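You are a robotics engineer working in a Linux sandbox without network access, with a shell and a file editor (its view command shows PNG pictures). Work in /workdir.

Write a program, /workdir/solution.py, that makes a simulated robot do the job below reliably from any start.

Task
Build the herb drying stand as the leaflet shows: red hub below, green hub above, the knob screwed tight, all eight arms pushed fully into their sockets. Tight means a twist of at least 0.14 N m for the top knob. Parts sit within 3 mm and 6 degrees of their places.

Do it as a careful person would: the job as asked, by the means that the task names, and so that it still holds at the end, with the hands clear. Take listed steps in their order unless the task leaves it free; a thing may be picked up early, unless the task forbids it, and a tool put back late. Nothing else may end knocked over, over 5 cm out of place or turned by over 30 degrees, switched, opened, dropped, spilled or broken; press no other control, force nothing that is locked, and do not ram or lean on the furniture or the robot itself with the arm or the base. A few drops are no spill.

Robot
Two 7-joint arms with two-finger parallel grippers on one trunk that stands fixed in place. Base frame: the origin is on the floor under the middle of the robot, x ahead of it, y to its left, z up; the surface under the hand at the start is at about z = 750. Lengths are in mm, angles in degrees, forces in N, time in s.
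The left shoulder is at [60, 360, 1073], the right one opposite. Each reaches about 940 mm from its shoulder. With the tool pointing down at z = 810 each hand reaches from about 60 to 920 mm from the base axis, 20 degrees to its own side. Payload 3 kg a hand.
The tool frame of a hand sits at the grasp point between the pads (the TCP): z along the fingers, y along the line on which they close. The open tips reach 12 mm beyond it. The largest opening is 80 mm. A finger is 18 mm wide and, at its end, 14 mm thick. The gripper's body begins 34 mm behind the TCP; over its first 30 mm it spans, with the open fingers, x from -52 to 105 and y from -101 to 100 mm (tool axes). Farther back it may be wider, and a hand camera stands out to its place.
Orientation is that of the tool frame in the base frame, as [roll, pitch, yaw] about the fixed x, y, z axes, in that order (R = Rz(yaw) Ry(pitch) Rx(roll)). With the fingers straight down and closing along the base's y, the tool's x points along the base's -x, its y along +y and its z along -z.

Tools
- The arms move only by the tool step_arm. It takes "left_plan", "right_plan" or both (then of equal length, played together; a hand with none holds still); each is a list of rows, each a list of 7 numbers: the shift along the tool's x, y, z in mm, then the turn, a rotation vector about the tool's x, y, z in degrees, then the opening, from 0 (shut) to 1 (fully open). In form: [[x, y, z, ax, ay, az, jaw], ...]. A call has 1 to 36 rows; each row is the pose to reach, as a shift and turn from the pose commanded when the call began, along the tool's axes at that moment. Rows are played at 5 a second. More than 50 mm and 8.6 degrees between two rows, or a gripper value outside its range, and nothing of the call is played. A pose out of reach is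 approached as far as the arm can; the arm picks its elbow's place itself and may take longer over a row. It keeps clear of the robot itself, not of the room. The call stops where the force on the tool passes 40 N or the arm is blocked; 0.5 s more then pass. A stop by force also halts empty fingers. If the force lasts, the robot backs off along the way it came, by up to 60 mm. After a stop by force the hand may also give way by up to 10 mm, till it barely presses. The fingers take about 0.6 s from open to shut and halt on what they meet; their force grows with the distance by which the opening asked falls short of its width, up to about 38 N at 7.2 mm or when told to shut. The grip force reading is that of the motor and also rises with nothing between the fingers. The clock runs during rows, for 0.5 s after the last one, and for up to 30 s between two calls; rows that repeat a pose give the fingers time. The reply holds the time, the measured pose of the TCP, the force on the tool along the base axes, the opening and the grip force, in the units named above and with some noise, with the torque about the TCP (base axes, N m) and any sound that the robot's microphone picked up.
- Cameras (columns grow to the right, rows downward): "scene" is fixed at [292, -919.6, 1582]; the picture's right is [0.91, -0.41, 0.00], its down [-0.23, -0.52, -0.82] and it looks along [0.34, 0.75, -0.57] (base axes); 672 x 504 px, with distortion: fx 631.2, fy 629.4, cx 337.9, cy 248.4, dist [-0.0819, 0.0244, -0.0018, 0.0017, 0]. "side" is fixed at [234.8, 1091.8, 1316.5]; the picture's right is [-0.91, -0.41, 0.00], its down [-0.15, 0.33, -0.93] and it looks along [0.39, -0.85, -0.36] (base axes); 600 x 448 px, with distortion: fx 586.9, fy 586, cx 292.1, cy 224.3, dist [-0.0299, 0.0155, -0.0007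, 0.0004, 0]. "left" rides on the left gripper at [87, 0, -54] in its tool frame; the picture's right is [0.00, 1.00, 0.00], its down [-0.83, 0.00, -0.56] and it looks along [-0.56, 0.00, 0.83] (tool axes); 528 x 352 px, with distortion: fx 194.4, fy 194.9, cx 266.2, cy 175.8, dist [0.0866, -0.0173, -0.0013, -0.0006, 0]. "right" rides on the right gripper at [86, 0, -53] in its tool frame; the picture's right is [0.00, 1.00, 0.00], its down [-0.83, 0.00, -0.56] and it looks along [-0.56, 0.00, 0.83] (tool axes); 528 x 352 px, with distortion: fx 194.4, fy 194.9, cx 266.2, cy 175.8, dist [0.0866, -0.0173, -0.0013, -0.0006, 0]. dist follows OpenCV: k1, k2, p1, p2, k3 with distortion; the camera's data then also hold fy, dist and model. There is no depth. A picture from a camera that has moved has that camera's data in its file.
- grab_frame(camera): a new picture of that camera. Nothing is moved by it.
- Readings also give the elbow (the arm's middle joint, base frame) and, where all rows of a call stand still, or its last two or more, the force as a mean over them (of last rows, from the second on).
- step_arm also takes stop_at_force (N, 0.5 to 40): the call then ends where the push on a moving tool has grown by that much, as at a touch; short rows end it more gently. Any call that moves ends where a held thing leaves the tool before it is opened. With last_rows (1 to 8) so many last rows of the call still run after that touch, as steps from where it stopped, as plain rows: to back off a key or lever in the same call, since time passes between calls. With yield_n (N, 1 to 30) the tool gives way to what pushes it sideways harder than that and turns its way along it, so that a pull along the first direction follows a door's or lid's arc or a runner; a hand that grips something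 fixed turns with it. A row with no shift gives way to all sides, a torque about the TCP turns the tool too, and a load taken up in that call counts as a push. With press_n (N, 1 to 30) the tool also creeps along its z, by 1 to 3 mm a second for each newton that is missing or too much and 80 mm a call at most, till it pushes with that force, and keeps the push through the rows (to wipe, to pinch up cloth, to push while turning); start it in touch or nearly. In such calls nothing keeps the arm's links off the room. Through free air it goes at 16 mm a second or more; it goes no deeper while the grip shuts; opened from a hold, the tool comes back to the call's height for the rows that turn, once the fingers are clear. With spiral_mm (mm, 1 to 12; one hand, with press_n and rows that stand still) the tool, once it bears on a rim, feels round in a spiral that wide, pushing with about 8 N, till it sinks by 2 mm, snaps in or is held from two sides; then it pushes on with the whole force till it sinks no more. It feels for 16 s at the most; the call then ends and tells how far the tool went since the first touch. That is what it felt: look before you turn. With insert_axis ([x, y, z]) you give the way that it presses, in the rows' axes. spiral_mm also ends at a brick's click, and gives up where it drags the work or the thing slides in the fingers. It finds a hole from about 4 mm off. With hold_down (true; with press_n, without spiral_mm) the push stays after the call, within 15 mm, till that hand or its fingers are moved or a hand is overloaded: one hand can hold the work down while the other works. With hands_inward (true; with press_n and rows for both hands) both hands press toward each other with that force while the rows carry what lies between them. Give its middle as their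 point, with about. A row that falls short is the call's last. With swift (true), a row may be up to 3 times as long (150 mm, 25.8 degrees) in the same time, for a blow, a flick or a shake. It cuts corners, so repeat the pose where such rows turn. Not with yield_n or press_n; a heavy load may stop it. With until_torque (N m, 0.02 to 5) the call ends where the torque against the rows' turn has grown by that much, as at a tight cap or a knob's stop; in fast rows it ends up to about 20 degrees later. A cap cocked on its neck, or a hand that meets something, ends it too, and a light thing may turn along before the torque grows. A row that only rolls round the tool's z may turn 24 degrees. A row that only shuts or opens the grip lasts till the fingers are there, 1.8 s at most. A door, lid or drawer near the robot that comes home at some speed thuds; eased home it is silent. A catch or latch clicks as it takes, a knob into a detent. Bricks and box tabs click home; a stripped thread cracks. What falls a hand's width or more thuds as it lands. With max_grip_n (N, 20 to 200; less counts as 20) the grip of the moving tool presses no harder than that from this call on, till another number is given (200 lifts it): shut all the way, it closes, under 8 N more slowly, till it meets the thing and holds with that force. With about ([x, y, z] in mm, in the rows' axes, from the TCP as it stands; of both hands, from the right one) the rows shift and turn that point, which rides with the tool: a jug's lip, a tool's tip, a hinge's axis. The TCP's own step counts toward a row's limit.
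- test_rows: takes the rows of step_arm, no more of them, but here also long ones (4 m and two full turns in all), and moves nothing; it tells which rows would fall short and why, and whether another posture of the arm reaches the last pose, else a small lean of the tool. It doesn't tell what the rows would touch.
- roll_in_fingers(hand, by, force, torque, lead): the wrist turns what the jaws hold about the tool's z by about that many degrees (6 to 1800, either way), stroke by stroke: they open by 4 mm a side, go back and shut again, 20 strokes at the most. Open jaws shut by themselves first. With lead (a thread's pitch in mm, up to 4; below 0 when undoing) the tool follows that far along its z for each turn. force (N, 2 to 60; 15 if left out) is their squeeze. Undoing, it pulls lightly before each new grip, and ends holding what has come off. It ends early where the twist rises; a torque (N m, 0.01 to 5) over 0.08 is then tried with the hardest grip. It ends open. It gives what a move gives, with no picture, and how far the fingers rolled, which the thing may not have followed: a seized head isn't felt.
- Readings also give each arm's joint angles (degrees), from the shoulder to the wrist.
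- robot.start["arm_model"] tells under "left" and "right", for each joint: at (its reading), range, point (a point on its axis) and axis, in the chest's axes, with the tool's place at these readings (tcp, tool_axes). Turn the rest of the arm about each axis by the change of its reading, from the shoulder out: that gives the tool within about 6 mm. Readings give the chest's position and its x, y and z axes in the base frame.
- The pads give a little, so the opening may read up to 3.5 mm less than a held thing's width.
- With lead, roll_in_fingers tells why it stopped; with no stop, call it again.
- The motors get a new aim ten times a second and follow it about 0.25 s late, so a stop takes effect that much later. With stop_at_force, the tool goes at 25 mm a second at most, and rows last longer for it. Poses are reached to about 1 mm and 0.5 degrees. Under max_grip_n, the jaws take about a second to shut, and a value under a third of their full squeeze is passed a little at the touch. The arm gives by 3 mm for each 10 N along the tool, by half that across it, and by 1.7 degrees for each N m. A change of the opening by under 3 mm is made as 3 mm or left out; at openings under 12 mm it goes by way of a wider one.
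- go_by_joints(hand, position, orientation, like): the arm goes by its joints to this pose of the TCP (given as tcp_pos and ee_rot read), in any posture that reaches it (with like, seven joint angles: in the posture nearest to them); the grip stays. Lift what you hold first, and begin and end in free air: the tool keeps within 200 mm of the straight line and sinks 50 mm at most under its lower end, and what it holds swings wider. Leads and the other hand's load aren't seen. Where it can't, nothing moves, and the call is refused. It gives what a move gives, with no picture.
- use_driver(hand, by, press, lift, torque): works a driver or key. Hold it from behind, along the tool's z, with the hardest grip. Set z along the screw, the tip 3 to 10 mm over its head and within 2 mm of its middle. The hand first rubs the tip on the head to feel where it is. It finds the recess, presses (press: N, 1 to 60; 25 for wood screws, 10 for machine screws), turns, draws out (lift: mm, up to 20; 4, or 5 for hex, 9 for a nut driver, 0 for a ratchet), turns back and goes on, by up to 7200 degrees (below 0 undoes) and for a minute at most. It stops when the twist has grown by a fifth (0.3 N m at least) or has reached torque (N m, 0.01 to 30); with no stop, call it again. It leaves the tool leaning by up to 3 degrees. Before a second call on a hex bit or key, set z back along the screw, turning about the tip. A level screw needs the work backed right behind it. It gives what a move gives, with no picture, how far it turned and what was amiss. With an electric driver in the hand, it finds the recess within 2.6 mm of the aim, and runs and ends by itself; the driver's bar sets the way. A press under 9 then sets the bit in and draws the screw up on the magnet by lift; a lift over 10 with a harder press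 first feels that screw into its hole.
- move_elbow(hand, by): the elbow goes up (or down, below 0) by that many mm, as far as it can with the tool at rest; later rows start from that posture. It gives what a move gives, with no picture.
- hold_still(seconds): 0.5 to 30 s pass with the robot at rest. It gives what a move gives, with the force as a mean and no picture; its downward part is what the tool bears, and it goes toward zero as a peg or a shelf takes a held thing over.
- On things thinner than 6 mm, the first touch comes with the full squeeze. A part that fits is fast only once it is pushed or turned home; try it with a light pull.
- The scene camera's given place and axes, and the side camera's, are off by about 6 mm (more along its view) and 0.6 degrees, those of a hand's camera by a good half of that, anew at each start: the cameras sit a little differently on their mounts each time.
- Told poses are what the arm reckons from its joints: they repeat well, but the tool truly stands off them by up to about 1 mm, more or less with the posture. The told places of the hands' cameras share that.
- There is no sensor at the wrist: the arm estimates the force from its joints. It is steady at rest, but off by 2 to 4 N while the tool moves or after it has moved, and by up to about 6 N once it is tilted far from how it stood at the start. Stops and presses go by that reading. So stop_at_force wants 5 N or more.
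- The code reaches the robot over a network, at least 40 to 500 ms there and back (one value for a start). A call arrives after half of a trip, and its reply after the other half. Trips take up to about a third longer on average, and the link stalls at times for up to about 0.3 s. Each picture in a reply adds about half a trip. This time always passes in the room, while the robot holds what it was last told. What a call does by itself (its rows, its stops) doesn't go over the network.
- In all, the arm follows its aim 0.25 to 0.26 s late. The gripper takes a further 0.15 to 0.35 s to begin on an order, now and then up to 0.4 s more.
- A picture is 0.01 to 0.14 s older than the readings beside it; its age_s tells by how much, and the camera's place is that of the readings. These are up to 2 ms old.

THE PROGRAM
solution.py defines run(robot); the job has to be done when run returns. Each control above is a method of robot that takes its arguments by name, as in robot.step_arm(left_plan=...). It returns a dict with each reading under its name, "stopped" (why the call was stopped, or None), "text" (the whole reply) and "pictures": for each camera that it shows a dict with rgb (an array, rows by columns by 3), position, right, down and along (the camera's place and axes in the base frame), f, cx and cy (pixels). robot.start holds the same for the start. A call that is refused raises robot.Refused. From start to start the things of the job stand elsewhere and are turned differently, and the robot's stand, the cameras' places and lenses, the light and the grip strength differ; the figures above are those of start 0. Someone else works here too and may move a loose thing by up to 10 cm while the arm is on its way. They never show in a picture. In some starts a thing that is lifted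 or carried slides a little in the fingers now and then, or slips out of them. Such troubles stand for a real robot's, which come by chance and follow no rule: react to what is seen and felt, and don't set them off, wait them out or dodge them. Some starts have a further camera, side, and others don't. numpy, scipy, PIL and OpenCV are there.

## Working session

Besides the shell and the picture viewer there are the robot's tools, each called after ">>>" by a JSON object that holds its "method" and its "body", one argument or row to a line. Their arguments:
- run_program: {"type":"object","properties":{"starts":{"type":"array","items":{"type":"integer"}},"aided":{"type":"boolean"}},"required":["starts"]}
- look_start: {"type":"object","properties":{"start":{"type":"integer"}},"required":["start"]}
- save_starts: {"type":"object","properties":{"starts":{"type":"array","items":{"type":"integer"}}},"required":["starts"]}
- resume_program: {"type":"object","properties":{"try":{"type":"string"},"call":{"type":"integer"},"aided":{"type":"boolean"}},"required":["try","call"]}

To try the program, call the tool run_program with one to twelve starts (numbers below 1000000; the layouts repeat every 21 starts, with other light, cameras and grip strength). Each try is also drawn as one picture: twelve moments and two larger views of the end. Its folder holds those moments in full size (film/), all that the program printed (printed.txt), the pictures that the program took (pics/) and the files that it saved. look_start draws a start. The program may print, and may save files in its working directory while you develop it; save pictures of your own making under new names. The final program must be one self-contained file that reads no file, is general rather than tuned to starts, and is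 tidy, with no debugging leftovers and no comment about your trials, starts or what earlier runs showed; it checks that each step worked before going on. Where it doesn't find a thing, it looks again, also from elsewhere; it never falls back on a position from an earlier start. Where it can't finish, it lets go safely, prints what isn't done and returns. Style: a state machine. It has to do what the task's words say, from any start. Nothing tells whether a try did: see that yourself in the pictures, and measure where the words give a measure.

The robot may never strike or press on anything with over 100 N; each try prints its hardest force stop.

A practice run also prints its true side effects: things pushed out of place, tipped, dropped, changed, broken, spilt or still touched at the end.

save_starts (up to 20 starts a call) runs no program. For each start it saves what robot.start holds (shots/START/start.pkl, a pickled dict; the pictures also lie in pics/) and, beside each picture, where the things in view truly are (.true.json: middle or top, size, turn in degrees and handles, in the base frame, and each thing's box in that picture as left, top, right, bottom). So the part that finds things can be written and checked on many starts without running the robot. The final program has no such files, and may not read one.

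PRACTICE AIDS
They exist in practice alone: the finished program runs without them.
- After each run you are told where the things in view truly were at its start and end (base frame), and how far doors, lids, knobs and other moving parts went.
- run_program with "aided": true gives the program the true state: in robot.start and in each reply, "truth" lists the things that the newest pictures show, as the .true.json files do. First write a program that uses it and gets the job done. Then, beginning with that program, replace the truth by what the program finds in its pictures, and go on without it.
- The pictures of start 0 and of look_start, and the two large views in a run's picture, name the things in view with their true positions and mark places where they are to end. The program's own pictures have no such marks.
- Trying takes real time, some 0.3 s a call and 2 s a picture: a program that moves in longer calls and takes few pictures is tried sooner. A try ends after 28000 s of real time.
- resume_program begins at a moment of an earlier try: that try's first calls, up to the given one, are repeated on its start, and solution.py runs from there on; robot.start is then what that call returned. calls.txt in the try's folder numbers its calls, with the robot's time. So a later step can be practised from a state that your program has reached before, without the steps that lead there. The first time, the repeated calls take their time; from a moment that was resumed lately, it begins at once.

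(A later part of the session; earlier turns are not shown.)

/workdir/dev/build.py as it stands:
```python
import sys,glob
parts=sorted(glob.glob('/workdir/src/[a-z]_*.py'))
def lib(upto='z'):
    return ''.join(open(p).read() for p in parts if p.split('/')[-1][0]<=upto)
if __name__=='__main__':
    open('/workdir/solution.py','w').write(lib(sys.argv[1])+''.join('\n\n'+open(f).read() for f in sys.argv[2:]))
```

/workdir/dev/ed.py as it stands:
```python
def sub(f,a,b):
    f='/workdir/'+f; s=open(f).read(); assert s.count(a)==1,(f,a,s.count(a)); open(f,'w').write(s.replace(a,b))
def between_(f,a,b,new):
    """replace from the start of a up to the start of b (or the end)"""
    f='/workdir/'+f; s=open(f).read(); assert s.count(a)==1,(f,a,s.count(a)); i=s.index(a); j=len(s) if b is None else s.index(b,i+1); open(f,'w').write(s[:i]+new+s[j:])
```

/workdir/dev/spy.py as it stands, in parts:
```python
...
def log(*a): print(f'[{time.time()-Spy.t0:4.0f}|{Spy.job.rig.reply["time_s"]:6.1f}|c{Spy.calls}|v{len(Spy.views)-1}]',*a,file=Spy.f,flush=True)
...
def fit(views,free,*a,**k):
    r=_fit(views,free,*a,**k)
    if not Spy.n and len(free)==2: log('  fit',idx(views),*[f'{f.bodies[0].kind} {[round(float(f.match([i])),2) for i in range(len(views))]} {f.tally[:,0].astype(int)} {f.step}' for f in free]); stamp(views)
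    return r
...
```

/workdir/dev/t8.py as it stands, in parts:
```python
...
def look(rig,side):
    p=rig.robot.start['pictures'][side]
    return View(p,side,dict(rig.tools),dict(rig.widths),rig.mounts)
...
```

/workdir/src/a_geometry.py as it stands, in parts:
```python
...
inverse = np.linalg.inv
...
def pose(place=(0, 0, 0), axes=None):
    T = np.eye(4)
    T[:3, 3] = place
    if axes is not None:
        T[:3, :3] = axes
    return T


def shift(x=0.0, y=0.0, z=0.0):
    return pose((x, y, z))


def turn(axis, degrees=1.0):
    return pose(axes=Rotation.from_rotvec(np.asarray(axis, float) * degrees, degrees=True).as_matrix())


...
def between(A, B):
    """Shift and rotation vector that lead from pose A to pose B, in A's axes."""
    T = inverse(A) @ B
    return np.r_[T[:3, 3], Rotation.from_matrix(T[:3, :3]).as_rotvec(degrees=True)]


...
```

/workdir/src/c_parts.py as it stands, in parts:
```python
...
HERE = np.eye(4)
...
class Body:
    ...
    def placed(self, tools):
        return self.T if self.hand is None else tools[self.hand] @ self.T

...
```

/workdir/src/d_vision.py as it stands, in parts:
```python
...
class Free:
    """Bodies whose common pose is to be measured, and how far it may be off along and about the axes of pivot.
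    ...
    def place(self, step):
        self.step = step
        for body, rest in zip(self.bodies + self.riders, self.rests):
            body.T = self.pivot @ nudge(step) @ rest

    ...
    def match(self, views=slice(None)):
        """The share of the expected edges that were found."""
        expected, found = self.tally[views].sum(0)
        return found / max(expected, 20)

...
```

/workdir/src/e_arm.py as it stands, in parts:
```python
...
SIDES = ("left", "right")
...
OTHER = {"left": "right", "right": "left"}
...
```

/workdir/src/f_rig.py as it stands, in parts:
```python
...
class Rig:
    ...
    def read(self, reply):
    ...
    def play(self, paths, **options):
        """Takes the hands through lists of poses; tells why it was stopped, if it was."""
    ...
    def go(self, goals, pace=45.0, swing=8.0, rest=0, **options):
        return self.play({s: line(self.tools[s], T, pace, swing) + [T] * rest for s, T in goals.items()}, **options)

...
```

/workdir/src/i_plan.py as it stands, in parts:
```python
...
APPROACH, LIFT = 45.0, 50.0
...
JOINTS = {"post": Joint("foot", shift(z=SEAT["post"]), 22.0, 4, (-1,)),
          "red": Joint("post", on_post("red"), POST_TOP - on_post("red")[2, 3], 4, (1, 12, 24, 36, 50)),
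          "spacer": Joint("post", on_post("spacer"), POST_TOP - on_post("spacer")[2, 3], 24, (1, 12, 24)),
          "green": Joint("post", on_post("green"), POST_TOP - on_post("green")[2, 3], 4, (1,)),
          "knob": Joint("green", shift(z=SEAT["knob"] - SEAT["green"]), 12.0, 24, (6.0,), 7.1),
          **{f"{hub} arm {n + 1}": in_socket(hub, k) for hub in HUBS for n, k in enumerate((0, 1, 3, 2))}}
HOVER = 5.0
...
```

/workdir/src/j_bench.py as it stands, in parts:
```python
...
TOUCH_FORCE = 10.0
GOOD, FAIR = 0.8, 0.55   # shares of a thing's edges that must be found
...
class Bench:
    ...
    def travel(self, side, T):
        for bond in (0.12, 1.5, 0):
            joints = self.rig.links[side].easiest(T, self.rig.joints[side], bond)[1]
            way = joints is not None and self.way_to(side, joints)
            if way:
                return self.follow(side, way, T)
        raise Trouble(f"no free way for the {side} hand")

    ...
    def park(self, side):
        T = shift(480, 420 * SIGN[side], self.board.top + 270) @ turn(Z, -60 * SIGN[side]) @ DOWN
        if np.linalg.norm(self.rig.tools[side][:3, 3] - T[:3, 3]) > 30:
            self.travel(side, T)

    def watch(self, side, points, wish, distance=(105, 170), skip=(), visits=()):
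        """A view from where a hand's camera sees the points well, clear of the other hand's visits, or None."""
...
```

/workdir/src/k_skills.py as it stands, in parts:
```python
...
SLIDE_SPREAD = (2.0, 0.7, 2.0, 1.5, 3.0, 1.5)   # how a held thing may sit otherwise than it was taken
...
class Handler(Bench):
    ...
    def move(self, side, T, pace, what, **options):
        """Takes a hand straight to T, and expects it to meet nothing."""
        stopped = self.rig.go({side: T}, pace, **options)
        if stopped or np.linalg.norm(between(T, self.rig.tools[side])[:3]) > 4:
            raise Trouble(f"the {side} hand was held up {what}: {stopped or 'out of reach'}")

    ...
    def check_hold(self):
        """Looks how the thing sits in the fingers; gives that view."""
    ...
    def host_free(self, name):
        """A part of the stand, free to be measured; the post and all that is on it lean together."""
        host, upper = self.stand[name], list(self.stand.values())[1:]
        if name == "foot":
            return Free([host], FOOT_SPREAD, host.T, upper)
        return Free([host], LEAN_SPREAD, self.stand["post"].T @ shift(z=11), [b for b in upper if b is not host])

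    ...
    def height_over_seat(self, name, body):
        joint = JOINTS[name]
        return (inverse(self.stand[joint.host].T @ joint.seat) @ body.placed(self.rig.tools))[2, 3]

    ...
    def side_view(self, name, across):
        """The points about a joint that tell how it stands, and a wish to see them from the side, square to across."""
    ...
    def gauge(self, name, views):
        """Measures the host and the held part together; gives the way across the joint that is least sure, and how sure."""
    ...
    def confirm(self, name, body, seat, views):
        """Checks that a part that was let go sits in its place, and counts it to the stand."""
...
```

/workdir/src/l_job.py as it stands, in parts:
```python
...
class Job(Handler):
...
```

```bash
cd /workdir; for s in 0 2 3 7; do echo "--- $s"; awk '/== fetch red arm 1/{p=1} p' runs/026_start$s/log.txt | grep -E "== put_in|height|PRINT|STOP|plan arm" | awk '/plan arm/{last=$0; next} {if(last){print last; last=""}; print}' | cut -c1-170; done
```

```text
--- 0
[ 787| 795.2|c297|v106]   plan arm [769.47 295.28 773.17] left c0.9 w11.1 lean80 z71 tilt10/59 gc0.0
[ 797| 811.8|c305|v108] == put_in red arm 1
[ 831| 837.9|c323|v116]   height 10.6 F [ 0.4 -0.9  1.9]
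[ 835| 840.9|c326|v118]   height -1.1 F [2.2 0.3 2.9]
[ 841| 844.8|c330|v120] PRINT red arm 1: in place
[ 867| 864.1|c335|v121]   plan arm [723.55 295.26 773.32] left c1.0 w11.1 lean80 z71 tilt10/58 gc0.0
[ 877| 884.6|c344|v123] == put_in red arm 2
[ 913| 913.9|c362|v131]   height 16.2 F [-1.7  2.4  7.8]
[ 913| 913.9|c362|v131] PRINT put_in: the red arm 2 does not enter
[ 949| 946.0|c374|v134] == put_in red arm 2
[ 987| 979.6|c393|v142]   height 13.0 F [-0.9  2.9  6.4]
[ 991| 982.5|c396|v144]   height 4.5 F [-0.8  7.1 11.5]
[ 994| 985.0|c399|v146]   height -5.7 F [-1.   9.1 12.2]
[ 999| 989.9|c401|v146] PRINT put_in: the left hand was held up leaving the arm: out of reach
--- 2
[ 734| 805.5|c270|v93]   plan arm [769.64 194.72 773.02] left c2.6 w11.1 lean80 z58 tilt10/59 gc0.0
[ 743| 826.4|c278|v95] == put_in red arm 1
[ 779| 857.7|c295|v103]   height 10.3 F [ 1.2 -2.4 -0.3]
[ 783| 861.5|c298|v105]   height -1.9 F [ 0.3 -1.5 -0.1]
[ 789| 866.7|c302|v107] PRINT red arm 1: in place
[ 820| 890.3|c309|v108]   plan arm [723.75 195.24 773.18] left c1.2 w11.1 lean80 z58 tilt10/73 gc0.0
[ 831| 910.6|c317|v110] == put_in red arm 2
[ 869| 942.6|c334|v118]   height 15.4 F [ 0.1 -1.2 -1.5]
[ 874| 946.5|c337|v120]   height -1.4 F [-0.1 -1.5 -0.3]
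[ 881| 951.5|c341|v122] PRINT red arm 2: in place
[ 911| 977.3|c348|v123]   plan arm [ 770.06 -295.95  773.27] right c2.0 w11.1 lean60 z72 tilt30/44 gc0.0
[ 924|1003.9|c357|v125] == put_in red arm 3
[ 955|1033.0|c373|v133]   height 18.4 F [-1.4 -4.   3.8]
[ 955|1033.0|c373|v133] PRINT put_in: the red arm 3 does not enter
[ 994|1063.1|c384|v136] == put_in red arm 3
[1030|1104.3|c403|v144]   height 11.3 F [-1.3 -1.9 -0.5]
[1034|1108.1|c406|v146]   height -0.9 F [-1.3 -1.6  0.5]
[1040|1113.2|c410|v148] PRINT red arm 3: in place
[1062|1136.2|c416|v149]   plan arm [ 723.67 -295.66  772.88] right c1.6 w11.1 lean80 z71 tilt10/102 gc0.0
[1074|1160.1|c425|v151] == put_in red arm 4
[1096|1187.0|c441|v158]   height 11.5 F [-2.1 -1.2  1.2]
[1101|1190.9|c444|v160]   height -0.8 F [-1.7 -2.3  0.6]
[1105|1196.0|c448|v162] PRINT red arm 4: in place
[1129|1222.5|c456|v163]   plan arm [ 678.24 -295.58  773.  ] right c0.6 w11.1 lean80 z71 tilt10/30 gc0.0
[1140|1248.6|c465|v165] == put_in green arm 1
[1169|1277.1|c481|v173]   height 11.3 F [-0.9 -1.  -0.5]
[1174|1280.9|c484|v175]   height -0.9 F [-0.5 -0.1  0.8]
[1179|1285.6|c488|v177] PRINT green arm 1: in place
[1201|1307.5|c493|v178]   plan arm [678.7  193.86 773.07] left c0.4 w11.1 lean80 z71 tilt10/30 gc0.0
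[1213|1332.8|c502|v180] == put_in green arm 2
[1244|1367.2|c519|v188]   height 15.3 F [ 1.7 -1.1  3.3]
[1249|1370.9|c522|v190]   height 0.6 F [4.1 0.9 4.8]
[1255|1376.6|c526|v192] PRINT put_in: the green arm 2 is not seen in its place
[1337|1476.1|c555|v199]   plan arm [631.9  194.55 773.1 ] left c0.4 w11.1 lean80 z71 tilt10/30 gc0.0
[1348|1501.2|c564|v201] == put_in green arm 2
[1374|1529.6|c580|v209]   height 17.8 F [3.3 0.3 2.4]
[1374|1529.6|c580|v209] PRINT put_in: the green arm 2 does not enter
--- 3
[ 773| 705.0|c277|v95]   plan arm [770.46 144.84 773.14] left c6.1 w11.1 lean90 z57 tilt0/76 gc0.0
[ 782| 724.6|c285|v97] == put_in red arm 1
[ 810| 745.8|c301|v104]   height 11.0 F [-2.1 -0.8 -6.4]
[ 814| 748.0|c304|v106]   height -1.8 F [-1.2 -1.3 -4.6]
[ 819| 751.4|c308|v108] PRINT red arm 1: in place
[ 851| 772.9|c315|v109]   plan arm [724.34 145.   773.02] left c1.3 w11.1 lean80 z58 tilt10/73 gc0.0
[ 859| 787.3|c322|v110]   STOP step_arm stopped in row 4 (left hand): the held thing left the tool; the commanded pose is now the measured one [array([ 1.4,  1.4, -2.3]),
[ 859| 789.7|c322|v110] PRINT fetch: the left hand was held up lifting the arm: stopped in row 4 (left hand): the held thing left the tool; the commanded pose is now the 
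[ 925| 849.2|c343|v115]   plan arm [724.03 116.54 773.3 ] left c1.2 w11.1 lean80 z58 tilt9/73 gc0.0
[ 935| 867.8|c352|v117] == put_in red arm 2
[ 963| 893.0|c370|v125]   height 16.5 F [0.6 2.6 0.7]
[ 963| 893.0|c370|v125] PRINT put_in: the red arm 2 does not enter
[1003| 922.5|c381|v128] == put_in red arm 2
[1033| 954.4|c401|v136]   height 17.1 F [-0.3  3.   1.1]
[1033| 954.4|c401|v136] PRINT put_in: the red arm 2 does not enter
--- 7
[ 775| 841.9|c285|v97]   plan arm [769.69 295.02 773.47] left c0.6 w11.1 lean80 z71 tilt10/59 gc0.0
[ 784| 863.4|c294|v99] == put_in red arm 1
[ 813| 888.4|c309|v106]   height 10.5 F [ 1.7 -2.5  0.3]
[ 818| 892.2|c312|v108]   height -2.0 F [ 4.5 -1.9  1.8]
[ 825| 897.2|c316|v110] PRINT red arm 1: in place
[ 852| 920.0|c322|v111]   plan arm [723.46 294.47 773.07] left c1.1 w11.1 lean80 z71 tilt10/58 gc0.0
[ 864| 943.6|c331|v113] == put_in red arm 2
[ 904| 979.6|c350|v121]   height 11.2 F [-0.3 -0.1  0.5]
[ 909| 983.5|c353|v123]   height -1.8 F [0.8 0.7 1.8]
[ 915| 988.8|c357|v125] PRINT red arm 2: in place
[ 937|1009.1|c363|v126]   plan arm [ 770.32 -194.2   773.16] right c1.8 w11.1 lean80 z71 tilt10/59 gc0.0
[ 947|1031.2|c372|v128] == put_in red arm 3
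[ 988|1071.7|c393|v136]   height 19.5 F [-0.3 -3.9  4.6]
[ 988|1071.7|c393|v136] PRINT put_in: the red arm 3 does not enter
[1032|1114.8|c407|v139] == put_in red arm 3
[1066|1157.5|c427|v147]   height 11.8 F [-1.3 -0.4  1.6]
[1069|1161.3|c430|v149]   height -0.6 F [-2.7  0.6  2.8]
[1074|1166.4|c434|v151] PRINT red arm 3: in place
[1097|1190.7|c441|v152]   plan arm [ 723.34 -193.63  773.4 ] right c1.5 w11.1 lean80 z71 tilt10/101 gc0.0
[1106|1212.4|c450|v154] == put_in red arm 4
[1132|1240.5|c467|v161]   height 17.7 F [-2.   0.3  7.1]
[1132|1240.5|c467|v161] PRINT put_in: the red arm 4 does not enter
[1174|1280.3|c479|v164] == put_in red arm 4
[1205|1320.1|c498|v171]   height 11.5 F [ 0.  -1.7  1.2]
[1210|1324.0|c501|v173]   height -1.5 F [-2.1 -1.3  1.1]
[1215|1329.4|c505|v175] PRINT red arm 4: in place
[1239|1355.5|c513|v176]   plan arm [ 678.25 -195.09  772.72] right c1.6 w11.1 lean80 z46 tilt10/30 gc0.0
[1249|1381.4|c522|v178] == put_in green arm 1
[1278|1412.6|c539|v186]   height 10.5 F [-0.5  0.7  1.6]
[1282|1416.5|c542|v188]   height -1.3 F [-0.2  1.5  1.2]
[1286|1421.6|c546|v190] PRINT green arm 1: in place
[1308|1440.5|c551|v191]   plan arm [677.47 294.1  772.98] left c0.4 w11.1 lean80 z71 tilt10/29 gc0.0
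[1319|1467.3|c560|v193] == put_in green arm 2
[1346|1498.5|c577|v201]   height 10.8 F [ 3.1 -0.9  0.4]
[1351|1502.4|c580|v203]   height -1.8 F [2.3 0.4 1.1]
[1354|1507.4|c584|v205] PRINT green arm 2: in place
[1377|1527.6|c589|v206]   plan arm [ 631.93 -194.32  772.97] right c1.5 w11.1 lean80 z71 tilt10/30 gc0.0
[1387|1551.9|c598|v208] == put_in green arm 3
[1418|1587.0|c617|v216]   height 10.9 F [-1.  -1.2  0.6]
[1422|1590.8|c620|v218]   height -0.6 F [-0.2 -0.8  0.4]
[1427|1596.0|c624|v220] PRINT green arm 3: in place
[1449|1616.3|c629|v221]   plan arm [631.46 295.12 772.91] left c0.8 w11.1 lean80 z71 tilt10/30 gc0.0
[1461|1641.0|c638|v223] == put_in green arm 4
[1500|1678.5|c658|v231]   height 15.9 F [-0.6 -0.7  4.2]
[1500|1678.5|c658|v231] PRINT put_in: the green arm 4 does not enter
```

```bash
cd /workdir; python3 - <<'E'
import sys; sys.path.insert(0,'dev')
from ed import *
between_('src/k_skills.py','    def seen_height(self, name):','    def confirm(self','''    def see_joint(self, name):
        """Measures the held part and its host by both cameras, also where the stand has given way to a push.

        Gives the part's pose over its seat and the two Free, which have been moved."""
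        joint, views = JOINTS[name], [self.rig.look(side) for side in SIDES]
        host, part = self.host_free(joint.host), Free([self.held], SLIDE_SPREAD, HERE)
        host.spread *= 2
        away = -(self.stand[joint.host].T @ joint.seat)[:3, 2] * (X + Y)
        edge = pose(self.stand["foot"].T[:3, 3] + 30 * away)
        options = []
        for tilt in (0, 0.6, 1.2, 1.8, 2.4, 3.0, -0.6):
            host.place(between(host.pivot, edge @ turn(np.cross(Z, away), tilt) @ inverse(edge) @ host.pivot))
            part.place(np.zeros(6))
            fit(views, [host, part], self.things, (8, 6, 4, 3, 2))
            options.append((min(host.match(), part.match()), host.step, part.step))
            if options[-1][0] > GOOD - 0.05:
                break
        match, *steps = max(options, key=first)
        host.place(steps[0])
        part.place(steps[1])
        return match, host, part

    def seen_height(self, name):
        """How far over its place the held part stands by both cameras; what is believed stays as it is."""
        match, *free = self.see_joint(name)
        height = self.height_over_seat(name, self.held)
        for f in free:
            f.place(np.zeros(6))
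        return height

''')
E
cat > dev/exp1.py <<'E'
RESUME=[('026_start7',372),('026_start0',344),('026_start3',352),('026_start2',502),('026_start7',638)]
def join(self,name,goal):
    rig, body, joint = self.rig, self.held, JOINTS[name]
    side, helper, host = body.hand, OTHER[body.hand], self.stand[joint.host]
    release = (inverse(host.T @ joint.seat) @ goal.T)[2, 3]
    seat = inverse(host.T) @ goal.T @ shift(z=-release)
    roll=inverse(joint.seat)@seat
    def tool_at(height,h=0,s=0):
        return host.T @ joint.seat @ shift(h,s,height) @ roll @ inverse(body.T)
    def rel():
        T=inverse(host.T@joint.seat)@body.placed(rig.tools); return np.r_[T[:3,3],np.degrees(T[:2,2])]
    self.park(helper)
    self.travel(side, goal.before @ inverse(body.T))
    self.gauge(name, [self.check_hold()])
    self.way_out = side, rig.tools[side]
    self.move(side, tool_at(joint.entry + HOVER + 3), 10, f"before the {joint.host}", stop_at_force=TOUCH_FORCE)
    views = [rig.look(side)]
    unsure, doubt = self.gauge(name, views)[0], np.inf
    visits = [tool_at(release), tool_at(release) @ shift(z=-APPROACH)]
    while len(views) < 2 and doubt > 0.22:
        view = self.watch(helper, *self.side_view(name, unsure), (105, 260), (host, body), visits)
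        views.append(view)
        unsure, doubt = self.gauge(name, views)
    trials=list(product((0,0.5,1.0,1.5,2.0),(-1,-.5,0,.5,1)))+[(-.5,0),(2.5,0)]
    np.random.default_rng(1).shuffle(trials)
    E=joint.entry
    rig.go({side:tool_at(E+2.5)},3)
    for h,s in trials:
        m0,H,P=self.see_joint(name); r0=rel()
        if m0<0.5: log('POOR',m0); break
        rig.go({side:tool_at(E+2,h,s)},3); r1=rel()
        rig.play({side:[tool_at(E+1,h,s),tool_at(E-.5,h,s),tool_at(E-2,h,s),tool_at(E-4,h*.7,s*.7),tool_at(E-6,h*.4,s*.4)]},stop_at_force=TOUCH_FORCE); r2=rel()
        mouth0=host.T@joint.seat@shift(z=E)
        m,H2,P2=self.see_joint(name); r3=rel(); d=between(mouth0,host.T@joint.seat@shift(z=E))
        H2.place(np.zeros(6)); P2step=P2.step; P2.place(np.zeros(6))
        log(f'TRIAL h{h:4.1f} s{s:4.1f} m{m0:.2f} moved{H.step} hover{r1[:3]} told{r2[:3]} | m{m:.2f} seen{r3} give{d[:3]} F{rig.forces[side]}')
        rig.go({side:tool_at(E+2.5)},3,stop_at_force=TOUCH_FORCE)
    raise Halt
Job.join=join
E
python3 dev/build.py z dev/spy.py dev/exp1.py; for s in "7 372" "0 344" "3 352" "2 502" "7 638"; do set -- $s; grep -E "^ *($(($2-2))|$(($2-1))|$2)\b" runs/026_start$1/calls.txt | cut -c1-120; done
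```

```text
370 1028.2 s step_arm
371 1031.2 s step_arm
372 1031.7 s grab_frame
342 884.6 s step_arm
343 884.9 s grab_frame
344 888.7 s go_by_joints
350 865.2 s step_arm
351 867.8 s step_arm
352 867.9 s grab_frame
500 1329.8 s step_arm
501 1332.8 s step_arm
502 1333.3 s grab_frame
636 1641.0 s step_arm
637 1641.5 s grab_frame
638 1645.0 s go_by_joints
```

>>> {"method": "resume_program", "body": {
  "try": "026_start7",
  "call": 371
}}

```text
start 7: the program ran to its end; ended at 1282 s after 204 calls; force stops 0; side effects: ht arm5 is still touched; picture: runs/027_start7/film.png
truly, at the start (base frame, mm): herb stand post middle [850.0, 291.0, 782.0], turned 155.0 degrees; hub spacer middle [638.0, 70.0, 774.0], turned -172.0 degrees; drying arm middle [770.0, 295.0, 773.0], turned 0.0 degrees; drying arm middle [724.0, 295.0, 773.0], turned 0.0 degrees; drying arm middle [678.0, 295.0, 773.0], turned 0.0 degrees; drying arm middle [632.0, 295.0, 773.0], turned 0.0 degrees; red hub middle [658.0, -23.0, 772.0], turned 117.0 degrees; drying arm middle [770.0, -195.0, 773.0], turned 0.0 degrees; drying arm middle [724.0, -195.0, 773.0], turned 0.0 degrees; drying arm middle [678.0, -195.0, 773.0], turned 0.0 degrees; drying arm middle [632.0, -195.0, 773.0], turned 0.0 degrees; green hub middle [837.0, -295.0, 772.0], turned 29.0 degrees; top knob middle [908.0, 85.0, 766.0], turned 142.0 degrees; herb stand work board middle [740.0, 50.0, 765.0], turned -90.0 degrees; herb stand foot middle [790.0, 50.0, 773.0], turned -90.0 degrees
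truly, at the end (base frame, mm): herb stand post middle [751.0, 51.0, 876.0], turned 19.0 degrees; hub spacer middle [750.0, 51.0, 933.0], turned -167.0 degrees; drying arm middle [829.0, 78.0, 918.0], turned -64.0 degrees; drying arm middle [724.0, 130.0, 917.0], turned 24.0 degrees; drying arm middle [678.0, 295.0, 773.0], turned 0.0 degrees; drying arm middle [632.0, 295.0, 773.0], turned 0.0 degrees; red hub middle [751.0, 51.0, 905.0], turned 109.0 degrees; drying arm middle [786.0, -46.0, 927.0], turned 11.0 degrees; drying arm middle [724.0, -195.0, 773.0], turned 0.0 degrees; drying arm middle [678.0, -195.0, 773.0], turned 0.0 degrees; drying arm middle [632.0, -195.0, 773.0], turned 0.0 degrees; green hub middle [751.0, 51.0, 961.0], turned 19.0 degrees; top knob middle [751.0, 51.0, 990.0], turned -16.0 degrees; herb stand foot middle [751.0, 51.0, 773.0], turned -70.0 degrees; herb stand work board middle [740.0, 50.0, 765.0], turned -90.0 degrees; herb stand leaflet middle [1078.0, 160.0, 883.0], turned -81.0 degrees
truly, parts that move: kitchen scale tare button slides from 0 (shut) to 2 (open) mm: -0 at the start, -0 to -0 on the way, -0 at the end
```

```bash
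cd /workdir; grep -E "TRIAL|POOR|STOP|Trace|Error" runs/027_start7/log.txt | sed 's/^\[[^]]*\]//' | cut -c1-250
```

```text
 TRIAL h 0.0 s-0.5 m0.80 moved[-0.23  0.05 -0.26  0.04  0.14  0.18] hover[ 0.06 -0.2  20.39] told[-0.41  0.41 12.36] | m0.77 seen[-0.36  0.16 11.69  0.56 -0.3 ] give[-0.16  0.11  0.03] F[-1.8 -1.6  0.6]
 TRIAL h 0.5 s 0.0 m0.86 moved[-0.23  0.31  0.22  0.01  0.1   0.12] hover[ 0.12  0.45 20.53] told[ 0.4  -0.84 12.13] | m0.83 seen[ 0.25 -0.33 11.69  0.34  0.24] give[ 0.08 -0.55 -0.51] F[-0.6  0.   0. ]
 TRIAL h 1.5 s-1.0 m0.87 moved[-0.22  0.79  0.12  0.05  0.02  0.2 ] hover[ 0.94 -0.55 19.72] told[ 0.45 -0.62 12.34] | m0.82 seen[ 0.37 -0.15 13.06  0.25  0.07] give[ 0.07 -0.44 -1.17] F[-1.6  1.7  1.4]
 TRIAL h 2.0 s 0.5 m0.84 moved[-0.23 -0.55 -0.01 -0.12  0.04  0.04] hover[ 1.01 -0.19 20.2 ] told[ 0.62  0.5  11.4 ] | m0.79 seen[ 0.53  0.22 12.36  0.43 -0.79] give[ 0.24  0.54 -1.46] F[-1.5  0.3  1.1]
 TRIAL h 2.5 s 0.0 m0.85 moved[-0.47  0.14 -0.24  0.01  0.42 -0.89] hover[ 2.11  0.14 20.57] told[ 1.55 -0.94 11.79] | m0.82 seen[ 0.46 -0.19 13.5  -0.76  0.79] give[ 1.09 -0.94 -2.47] F[-0.7 -1.9  1.4]
 TRIAL h 2.0 s-1.0 m0.86 moved[-0.15 -0.03  0.24 -0.    0.18  0.67] hover[ 1.74 -1.04 20.83] told[ 0.45 -0.16 11.96] | m0.80 seen[ 0.36 -0.13 12.07  0.07  0.1 ] give[-0.06 -0.47 -0.9 ] F[-2.8 -0.4  1.2]
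 TRIAL h 1.5 s-0.5 m0.85 moved[-0.07 -0.37  0.03 -0.09 -0.03  0.5 ] hover[ 1.8  -1.12 20.23] told[ 0.08  0.25 12.39] | m0.80 seen[ 0.25  0.09 12.08  0.37 -0.21] give[-0.25 -0.05 -0.41] F[-1.5  0.5  2.6]
 TRIAL h-0.5 s 0.0 m0.85 moved[-0.36  0.17  0.2   0.02  0.12  0.01] hover[-1.23 -0.24 20.48] told[-0.25  0.1  12.28] | m0.78 seen[ 0.07  0.1  11.75  0.39 -0.28] give[-0.34 -0.11 -0.28] F[-2.2  0.6  1.7]
 TRIAL h 1.5 s 0.0 m0.85 moved[ 0.39  0.25 -0.01  0.09 -0.14 -0.25] hover[ 1.14  0.04 20.46] told[ 0.48 -0.46 12.3 ] | m0.80 seen[ 0.35 -0.26 12.21  0.07  0.15] give[-0.   -0.53 -0.73] F[-0.6 -0.4  1. ]
 TRIAL h 2.0 s 1.0 m0.84 moved[-0.36 -0.45 -0.31 -0.22  0.17  0.  ] hover[ 2.14  0.97 20.06] told[ 0.41  0.31 11.96] | m0.80 seen[ 0.45 -0.03 12.26  0.14 -0.37] give[-0.18  0.26 -0.74] F[-2.8  0.   0.4]
 TRIAL h 1.0 s-0.5 m0.86 moved[ 0.12 -0.02 -0.19  0.06 -0.09  0.05] hover[ 1.76 -0.32 20.11] told[ 0.4   0.6  12.19] | m0.80 seen[ 0.29  0.4  11.99  0.27 -0.42] give[ 0.01  0.13 -0.38] F[ 0.1 -0.6 -0.3]
 TRIAL h 0.0 s 0.0 m0.85 moved[-0.   -0.31  0.32 -0.22 -0.04 -0.31] hover[ 0.53  0.47 19.85] told[ 1.5  -0.75 13.63] | m0.79 seen[-0.87  0.01 17.16 -1.98  0.56] give[ 2.75 -1.06 -3.69] F[-0.7 -2.1  4.8]
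 TRIAL h 2.0 s-0.5 m0.84 moved[-0.05 -0.01 -0.32  0.4   0.07  0.19] hover[ 2.11  0.36 20.8 ] told[ 0.46 -0.9  13.11] | m0.76 seen[-0.14 -0.42 11.68  0.57  0.3 ] give[ 0.3  -0.63  0.24] F[-0.4 -0.8  1.7]
 TRIAL h 1.0 s 0.0 m0.83 moved[-0.01 -0.1   0.1  -0.03  0.03  0.29] hover[ 1.06  0.44 20.58] told[ 0.22  0.18 12.91] | m0.78 seen[ 0.35  0.4  11.85  0.52 -0.24] give[-0.17 -0.23 -0.18] F[-2.3  0.5  2.5]
 TRIAL h 1.0 s-1.0 m0.84 moved[ 1.08  0.61 -0.09  0.16 -0.51  0.05] hover[ 0.02 -0.81 20.91] told[ 0.93 -0.45 12.04] | m0.80 seen[ 0.44  0.04 11.93  0.26 -0.07] give[ 0.44 -0.55 -0.85] F[-0.7  1.6  3.8]
 TRIAL h 0.0 s 0.5 m0.83 moved[-0.33  0.19  0.5  -0.21  0.04  0.01] hover[ 0.05 -0.26 20.07] told[-0.3   0.82 12.68] | m0.78 seen[-0.02 -0.09 12.74  0.39 -0.84] give[-0.39  0.77 -0.51] F[-2.5  0.1  2.1]
 TRIAL h 0.0 s 1.0 m0.83 moved[ 0.09  0.1  -0.43  0.12  0.19 -0.42] hover[ 0.66  1.16 20.27] told[ 1.21  0.45 13.49] | m0.78 seen[-1.11  0.52 17.32 -2.48 -0.16] give[ 2.89 -0.33 -3.69] F[-0.5 -2.   4.9]
 TRIAL h 0.5 s-1.0 m0.85 moved[-0.34 -0.48  0.19  0.13  0.15  0.02] hover[ 0.41 -1.21 20.2 ] told[-0.11 -0.63 12.74] | m0.76 seen[-0.23 -0.21 11.67  0.69  0.17] give[-0.15 -0.61 -0.04] F[-0.4 -0.3  1.1]
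 TRIAL h 0.5 s 0.5 m0.81 moved[-0.04 -0.34 -0.14 -0.02 -0.04  0.03] hover[ 0.9   0.61 20.85] told[ 1.29  0.01 14.42] | m0.80 seen[-0.3   0.37 17.07 -1.36 -0.35] give[ 2.   -0.15 -3.17] F[-1.5 -1.5  7.6]
 TRIAL h 0.0 s-1.0 m0.81 moved[-0.63 -0.22  0.15 -1.12  0.21 -0.6 ] hover[-0.08 -1.44 20.93] told[ 2.19 -0.38 12.76] | m0.85 seen[-1.09 -0.32 17.5  -2.46  0.15] give[ 3.23 -0.08 -4.8 ] F[-0.7 -1.4  5. ]
 TRIAL h 0.5 s 1.0 m0.76 moved[-0.37 -0.29  0.26  0.48  0.21  0.06] hover[ 0.63  1.79 19.85] told[ 0.22  0.54 12.03] | m0.80 seen[ 0.01  0.37 12.61 -0.03  0.21] give[-0.01  0.03 -1.08] F[-2.9 -0.7  0.7]
 TRIAL h 1.0 s 1.0 m0.84 moved[ 0.35  0.31 -0.24  0.46 -0.03  0.01] hover[ 1.33  0.42 20.93] told[ 2.07  0.29 13.19] | m0.81 seen[-0.29  0.48 16.68 -2.16 -0.36] give[ 2.57 -0.22 -3.93] F[ 0.2 -0.9  6.8]
 TRIAL h 1.5 s 0.5 m0.86 moved[ 0.05  0.45 -0.44  0.14 -0.09 -0.08] hover[ 1.34  1.1  20.31] told[ 1.17  0.02 12.26] | m0.77 seen[ 0.44  0.16 12.24  0.32 -0.21] give[ 0.46 -0.02 -0.6 ] F[-0.9  0.3  2.2]
 TRIAL h 2.0 s 0.0 m0.86 moved[-0.05  0.54  0.47 -0.01  0.01  0.46] hover[ 1.18 -0.13 20.54] told[ 0.7  -0.19 11.81] | m0.78 seen[ 0.52  0.15 11.97  0.4  -0.09] give[ 0.08 -0.31 -0.97] F[-1.3 -1.6  2. ]
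 TRIAL h 1.0 s 0.5 m0.86 moved[-0.01 -0.34 -0.06 -0.29 -0.11  0.02] hover[ 1.26  0.47 19.65] told[-0.44  0.8  12.56] | m0.77 seen[-0.34  0.42 12.24  0.25 -0.43] give[-0.08  0.41 -0.37] F[-2.2 -1.7  2.7]
 TRIAL h 0.5 s-0.5 m0.84 moved[ 0.44  0.05  0.02  0.04  0.08 -0.1 ] hover[ 0.55 -1.17 20.39] told[ 0.    0.39 12.28] | m0.80 seen[ 0.    0.7  11.55  0.18 -0.35] give[-0.06 -0.2  -0.34] F[-0.7 -1.   2.3]
 TRIAL h 1.5 s 1.0 m0.85 moved[ 0.05  0.22  0.04  0.12 -0.07 -0.15] hover[ 2.18  0.36 19.95] told[ 0.2   0.76 12.34] | m0.78 seen[ 0.38  0.51 12.35  0.3  -0.17] give[-0.3   0.2  -0.68] F[-1.6  1.  -1. ]
```

```bash
cd /workdir; python3 - <<'E'
import sys; sys.path.insert(0,'dev')
from ed import *
sub('dev/exp1.py',"trials=list(product((0,0.5,1.0,1.5,2.0),(-1,-.5,0,.5,1)))+[(-.5,0),(2.5,0)]","""trials=list(product((1.5,2.0,2.5,3.0),(-1.5,-.75,0,.75,1.5)))
    C=rig.tools[side].copy(); dice=np.random.default_rng(0); C0=C.copy()
    for k in range(24):
        goal_=C0@pose(dice.normal(size=3)*(1.0 if k<12 else 0.3)) if k%4<2 else C
        row=[*map(float,between(C,goal_)),0.0]
        rig.read(rig.robot.step_arm(**{side+'_plan':[row]*(1 if k%4!=3 else 6)})); C=goal_
        log('NOISE',k,np.array(row[:3]),between(C,rig.tools[side]))""")
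E
python3 dev/build.py z dev/spy.py dev/exp1.py
```

```text
(no output)
```

>>> {"method": "resume_program", "body": {
  "try": "026_start7",
  "call": 636
}}

```text
start 7: the program ran to its end; ended at 1875 s after 178 calls; force stops 0; side effects: ht arm4 is still touched; picture: runs/028_start7/film.png
truly, at the start (base frame, mm): herb stand post middle [850.0, 291.0, 782.0], turned 155.0 degrees; hub spacer middle [638.0, 70.0, 774.0], turned -172.0 degrees; drying arm middle [770.0, 295.0, 773.0], turned 0.0 degrees; drying arm middle [724.0, 295.0, 773.0], turned 0.0 degrees; drying arm middle [678.0, 295.0, 773.0], turned 0.0 degrees; drying arm middle [632.0, 295.0, 773.0], turned 0.0 degrees; red hub middle [658.0, -23.0, 772.0], turned 117.0 degrees; drying arm middle [770.0, -195.0, 773.0], turned 0.0 degrees; drying arm middle [724.0, -195.0, 773.0], turned 0.0 degrees; drying arm middle [678.0, -195.0, 773.0], turned 0.0 degrees; drying arm middle [632.0, -195.0, 773.0], turned 0.0 degrees; green hub middle [837.0, -295.0, 772.0], turned 29.0 degrees; top knob middle [908.0, 85.0, 766.0], turned 142.0 degrees; herb stand work board middle [740.0, 50.0, 765.0], turned -90.0 degrees; herb stand foot middle [790.0, 50.0, 773.0], turned -90.0 degrees
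truly, at the end (base frame, mm): herb stand post middle [751.0, 52.0, 876.0], turned 19.0 degrees; hub spacer middle [750.0, 52.0, 933.0], turned -167.0 degrees; drying arm middle [829.0, 79.0, 917.0], turned -66.0 degrees; drying arm middle [724.0, 131.0, 917.0], turned 23.0 degrees; drying arm middle [787.0, 127.0, 973.0], turned -1.0 degrees; drying arm middle [657.0, 98.0, 980.0], turned 83.0 degrees; red hub middle [751.0, 52.0, 905.0], turned 109.0 degrees; drying arm middle [976.0, 5.0, 756.0], turned -177.0 degrees; drying arm middle [672.0, 25.0, 917.0], turned -66.0 degrees; drying arm middle [977.0, 117.0, 756.0], turned -167.0 degrees; drying arm middle [863.0, -147.0, 765.0], turned 162.0 degrees; green hub middle [750.0, 52.0, 961.0], turned 19.0 degrees; top knob middle [751.0, 52.0, 990.0], turned -16.0 degrees; herb stand foot middle [751.0, 51.0, 773.0], turned -70.0 degrees; herb stand work board middle [740.0, 50.0, 765.0], turned -90.0 degrees; herb stand leaflet middle [1078.0, 160.0, 883.0], turned -81.0 degrees
```

```bash
cd /workdir; grep -E "NOISE|TRIAL|POOR|STOP|Trace|Error" runs/028_start7/log.txt | sed 's/^\[[^]]*\]//' | cut -c1-250
```

```text
 NOISE 0 [ 0.13 -0.13  0.64] [-0.24  0.35 -0.64  0.   -0.    0.  ]
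 NOISE 1 [-0.02 -0.4  -0.28] [-0.27  0.68 -0.31  0.   -0.    0.  ]
 NOISE 2 [0. 0. 0.] [-0.22  0.75 -0.36  0.   -0.    0.  ]
 NOISE 3 [0. 0. 0.] [-0.22  0.75 -0.36  0.   -0.    0.  ]
 NOISE 4 [ 1.2   1.48 -1.07] [ 0.08 -0.01 -0.21  0.   -0.    0.  ]
 NOISE 5 [-2.57 -1.57  0.75] [ 0.38  0.39 -0.27  0.   -0.    0.  ]
 NOISE 6 [-0.  0.  0.] [ 0.45  0.24 -0.43  0.   -0.    0.  ]
 NOISE 7 [-0.  0.  0.] [ 0.45  0.24 -0.43  0.   -0.    0.  ]
 NOISE 8 [-1.06  0.4  -1.29] [ 0.15 -0.08 -0.21  0.   -0.    0.  ]
 NOISE 9 [ 1.59 -0.33  0.93] [-0.25  0.37 -0.98  0.   -0.    0.  ]
 NOISE 10 [-0.  0.  0.] [-0.31  0.24 -1.02  0.   -0.    0.  ]
 NOISE 11 [-0.  0.  0.] [-0.31  0.24 -1.02  0.   -0.    0.  ]
 NOISE 12 [0.86 0.86 0.28] [ 0.05 -0.02 -0.61  0.   -0.    0.  ]
 NOISE 13 [ 0.29 -0.51  0.14] [-0.3   0.37 -0.79  0.   -0.    0.  ]
 NOISE 14 [0. 0. 0.] [-0.38  0.41 -0.81  0.   -0.    0.  ]
 NOISE 15 [0. 0. 0.] [-0.38  0.41 -0.81  0.   -0.    0.  ]
 NOISE 16 [-0.14  0.23 -0.33] [-0.16  0.14 -0.46  0.   -0.    0.  ]
 NOISE 17 [-0.55 -0.17  0.29] [ 0.39  0.3  -0.75  0.   -0.    0.  ]
 NOISE 18 [0. 0. 0.] [ 0.39  0.3  -0.75  0.   -0.    0.  ]
 NOISE 19 [0. 0. 0.] [ 0.39  0.3  -0.75  0.   -0.    0.  ]
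 NOISE 20 [-0.03  0.07 -0.11] [ 0.42  0.23 -0.64  0.   -0.    0.  ]
 NOISE 21 [0.47 0.13 0.15] [-0.14  0.15 -0.81  0.   -0.    0.  ]
 NOISE 22 [-0.  0.  0.] [-0.05  0.1  -0.79  0.   -0.    0.  ]
 NOISE 23 [-0.  0.  0.] [-0.05  0.1  -0.79  0.   -0.    0.  ]
 TRIAL h 1.5 s-0.8 m0.87 moved[-1.61  0.07 -0.1   0.05  0.43 -0.  ] hover[ 1.29 -0.99 21.1 ] told[ 0.93 -0.12 11.48] | m0.80 seen[ 0.57 -0.08 11.16  0.43  0.23] give[ 0.14 -0.02 -0.06] F[0.4 1.7 1.9]
 TRIAL h 2.5 s-1.5 m0.91 moved[-0.13 -0.47  0.62 -0.26  0.14 -0.73] hover[ 3.6  -0.8  20.33] told[ 2.09 -0.52 12.51] | m0.81 seen[ 0.39 -0.97 17.51 -1.15  0.67] give[ 1.78  0.52 -4.97] F[0.1 0.5 4.4]
 TRIAL h 3.0 s 0.8 m0.84 moved[-0.61  0.58 -0.36  0.2   0.06  1.16] hover[ 2.54 -0.41 20.48] told[ 1.31  0.4  11.78] | m0.76 seen[ 0.54  0.14 10.93  0.51  0.17] give[ 0.16  0.41 -0.29] F[-0.3  0.4  2. ]
 TRIAL h 3.0 s-0.8 m0.89 moved[ 0.   -0.59  0.37 -0.27  0.02 -0.67] hover[ 3.14 -1.   20.3 ] told[ 1.22 -0.35 11.87] | m0.81 seen[ 1.2  -0.39 12.82  0.62 -0.1 ] give[-0.4   0.16 -1.02] F[1.8 1.  0.8]
 TRIAL h 2.0 s 0.0 m0.89 moved[ 0.12 -0.63 -0.02 -0.07  0.14 -0.26] hover[ 1.52  0.17 20.37] told[ 0.48  0.04 12.25] | m0.81 seen[ 0.49 -0.12 12.07  0.39  0.32] give[-0.15  0.17  0.12] F[ 1.4 -0.3  2.6]
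 TRIAL h 2.5 s-0.8 m0.70 moved[-0.92  1.69 -0.18  1.48  0.68  1.  ] hover[ 1.86 -0.53 20.23] told[ 3.2  -1.24 12.43] | m0.82 seen[ 1.49 -0.41 15.81 -0.86 -0.99] give[ 1.41 -0.81 -4.05] F[-0.2  0.5  2.1]
 TRIAL h 2.5 s 0.0 m0.85 moved[ 0.97 -0.78 -0.04 -1.07 -0.62 -0.51] hover[ 2.13  0.26 20.82] told[ 0.89  0.22 11.65] | m0.81 seen[ 0.85 -0.18 11.96  0.32 -0.18] give[-0.03  0.41 -0.33] F[1.9 0.3 2. ]
 TRIAL h 3.0 s 0.0 m0.87 moved[-0.07 -0.25  0.03  0.02 -0.08  0.11] hover[ 2.21 -0.04 20.55] told[ 1.74 -0.47 12.04] | m0.81 seen[ 1.74 -0.62 13.58 -0.12  0.08] give[ 0.27 -0.   -2.25] F[ 1.1 -0.3  1.9]
 TRIAL h 3.0 s-1.5 m0.66 moved[-0.55  1.36  0.77  1.16  0.67  1.46] hover[ 2.75 -0.85 20.14] told[ 1.91 -0.3  12.25] | m0.80 seen[ 1.62 -0.66 16.13 -0.56 -1.81] give[ 0.47 -0.03 -3.36] F[1.1 0.5 1.8]
 TRIAL h 1.5 s 0.0 m0.63 moved[-0.66 -0.81  0.51 -1.67 -2.62 -0.76] hover[ 1.88  0.22 21.01] told[ 1.28 -0.51 12.5 ] | m0.84 seen[-2.9   2.28 19.06 -2.19 -1.27] give[ 2.61 -1.79 -7.97] F[-0.7  0.3  2.8]
 TRIAL h 1.5 s 0.8 m0.85 moved[ 0.7  -0.77 -0.72  0.14  0.04 -0.71] hover[ 0.97  0.26 20.16] told[ 0.27 -0.03 12.45] | m0.74 seen[-1.82  2.83 16.95 -0.8  -1.79] give[ 1.89 -3.07 -4.04] F[0.  1.6 3.6]
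 TRIAL h 1.5 s 1.5 m0.70 moved[ 0.17  0.14  0.08 -0.28  0.85 -0.  ] hover[ 0.97  2.31 20.68] told[ 0.98  0.64 11.91] | m0.78 seen[ 0.94 -0.2  12.67  0.1  -0.37] give[-0.25  1.01 -1.23] F[0.8 0.5 1. ]
 TRIAL h 2.0 s-1.5 m0.63 moved[-0.71  1.77  0.72  1.44  0.53  1.78] hover[ 2.19 -1.12 20.68] told[ 0.74 -1.23 11.63] | m0.78 seen[ 1.08 -0.06 13.07  0.03 -1.54] give[-0.68 -1.06 -1.8 ] F[-0.6  2.7 -1.1]
 TRIAL h 2.0 s 0.8 m0.61 moved[0.35 1.12 1.25 0.55 0.57 0.62] hover[ 2.68  1.72 20.76] told[ 0.53 -0.08 12.24] | m0.77 seen[ 1.56 -0.36 16.06  0.   -2.6 ] give[-1.51  0.26 -2.73] F[ 0.8 -0.1 -2.3]
 TRIAL h 1.5 s-1.5 m0.68 moved[-0.18  1.59  0.89  0.8   0.86 -1.56] hover[ 2.56 -2.15 20.96] told[ 0.55 -0.03 11.9 ] | m0.80 seen[ 2.   -0.3  15.98 -0.95 -0.79] give[-1.21 -0.02 -4.48] F[-1.3  0.4  1.6]
 TRIAL h 2.0 s 1.5 m0.83 moved[-0.49 -0.14 -2.49 -1.05 -0.54 -0.52] hover[ 1.43  1.49 20.52] told[ 0.94 -0.25 12.32] | m0.81 seen[ 1.26 -0.28 12.9  -0.12 -0.5 ] give[-0.56  0.34 -0.74] F[-0.7 -0.5  2.3]
 TRIAL h 2.5 s 1.5 m0.88 moved[-0.14 -1.24 -0.92 -0.4  -0.   -0.52] hover[ 2.31  1.05 20.  ] told[ 0.7   0.7  12.11] | m0.82 seen[ 0.58  0.23 11.94 -0.13  0.19] give[ 0.37  0.29 -0.01] F[ 0.8 -0.4  0.7]
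 TRIAL h 2.5 s 0.8 m0.89 moved[ 0.48 -1.72  0.19 -0.48  0.   -0.59] hover[ 2.84  0.92 20.43] told[ 0.56  0.17 12.59] | m0.82 seen[ 0.86 -0.02 12.63  0.47  0.19] give[-0.57  0.34  0.04] F[0.  0.8 1.4]
 TRIAL h 2.0 s-0.8 m0.87 moved[ 0.02 -0.58 -0.09 -0.12 -0.02 -0.14] hover[ 1.98 -0.65 20.85] told[ 0.49  0.41 12.07] | m0.78 seen[ 0.69  0.05 12.11 -0.07  0.26] give[-0.03  0.26  0.07] F[-0.3  0.1  0.8]
 TRIAL h 3.0 s 1.5 m0.89 moved[-0.45 -0.47 -0.2  -0.04  0.01  0.29] hover[ 2.92  1.25 20.21] told[ 0.9   0.98 12.53] | m0.79 seen[ 0.79  0.1  12.16  0.88 -0.57] give[-0.15  1.22  0.02] F[2.2 0.6 2.4]
```

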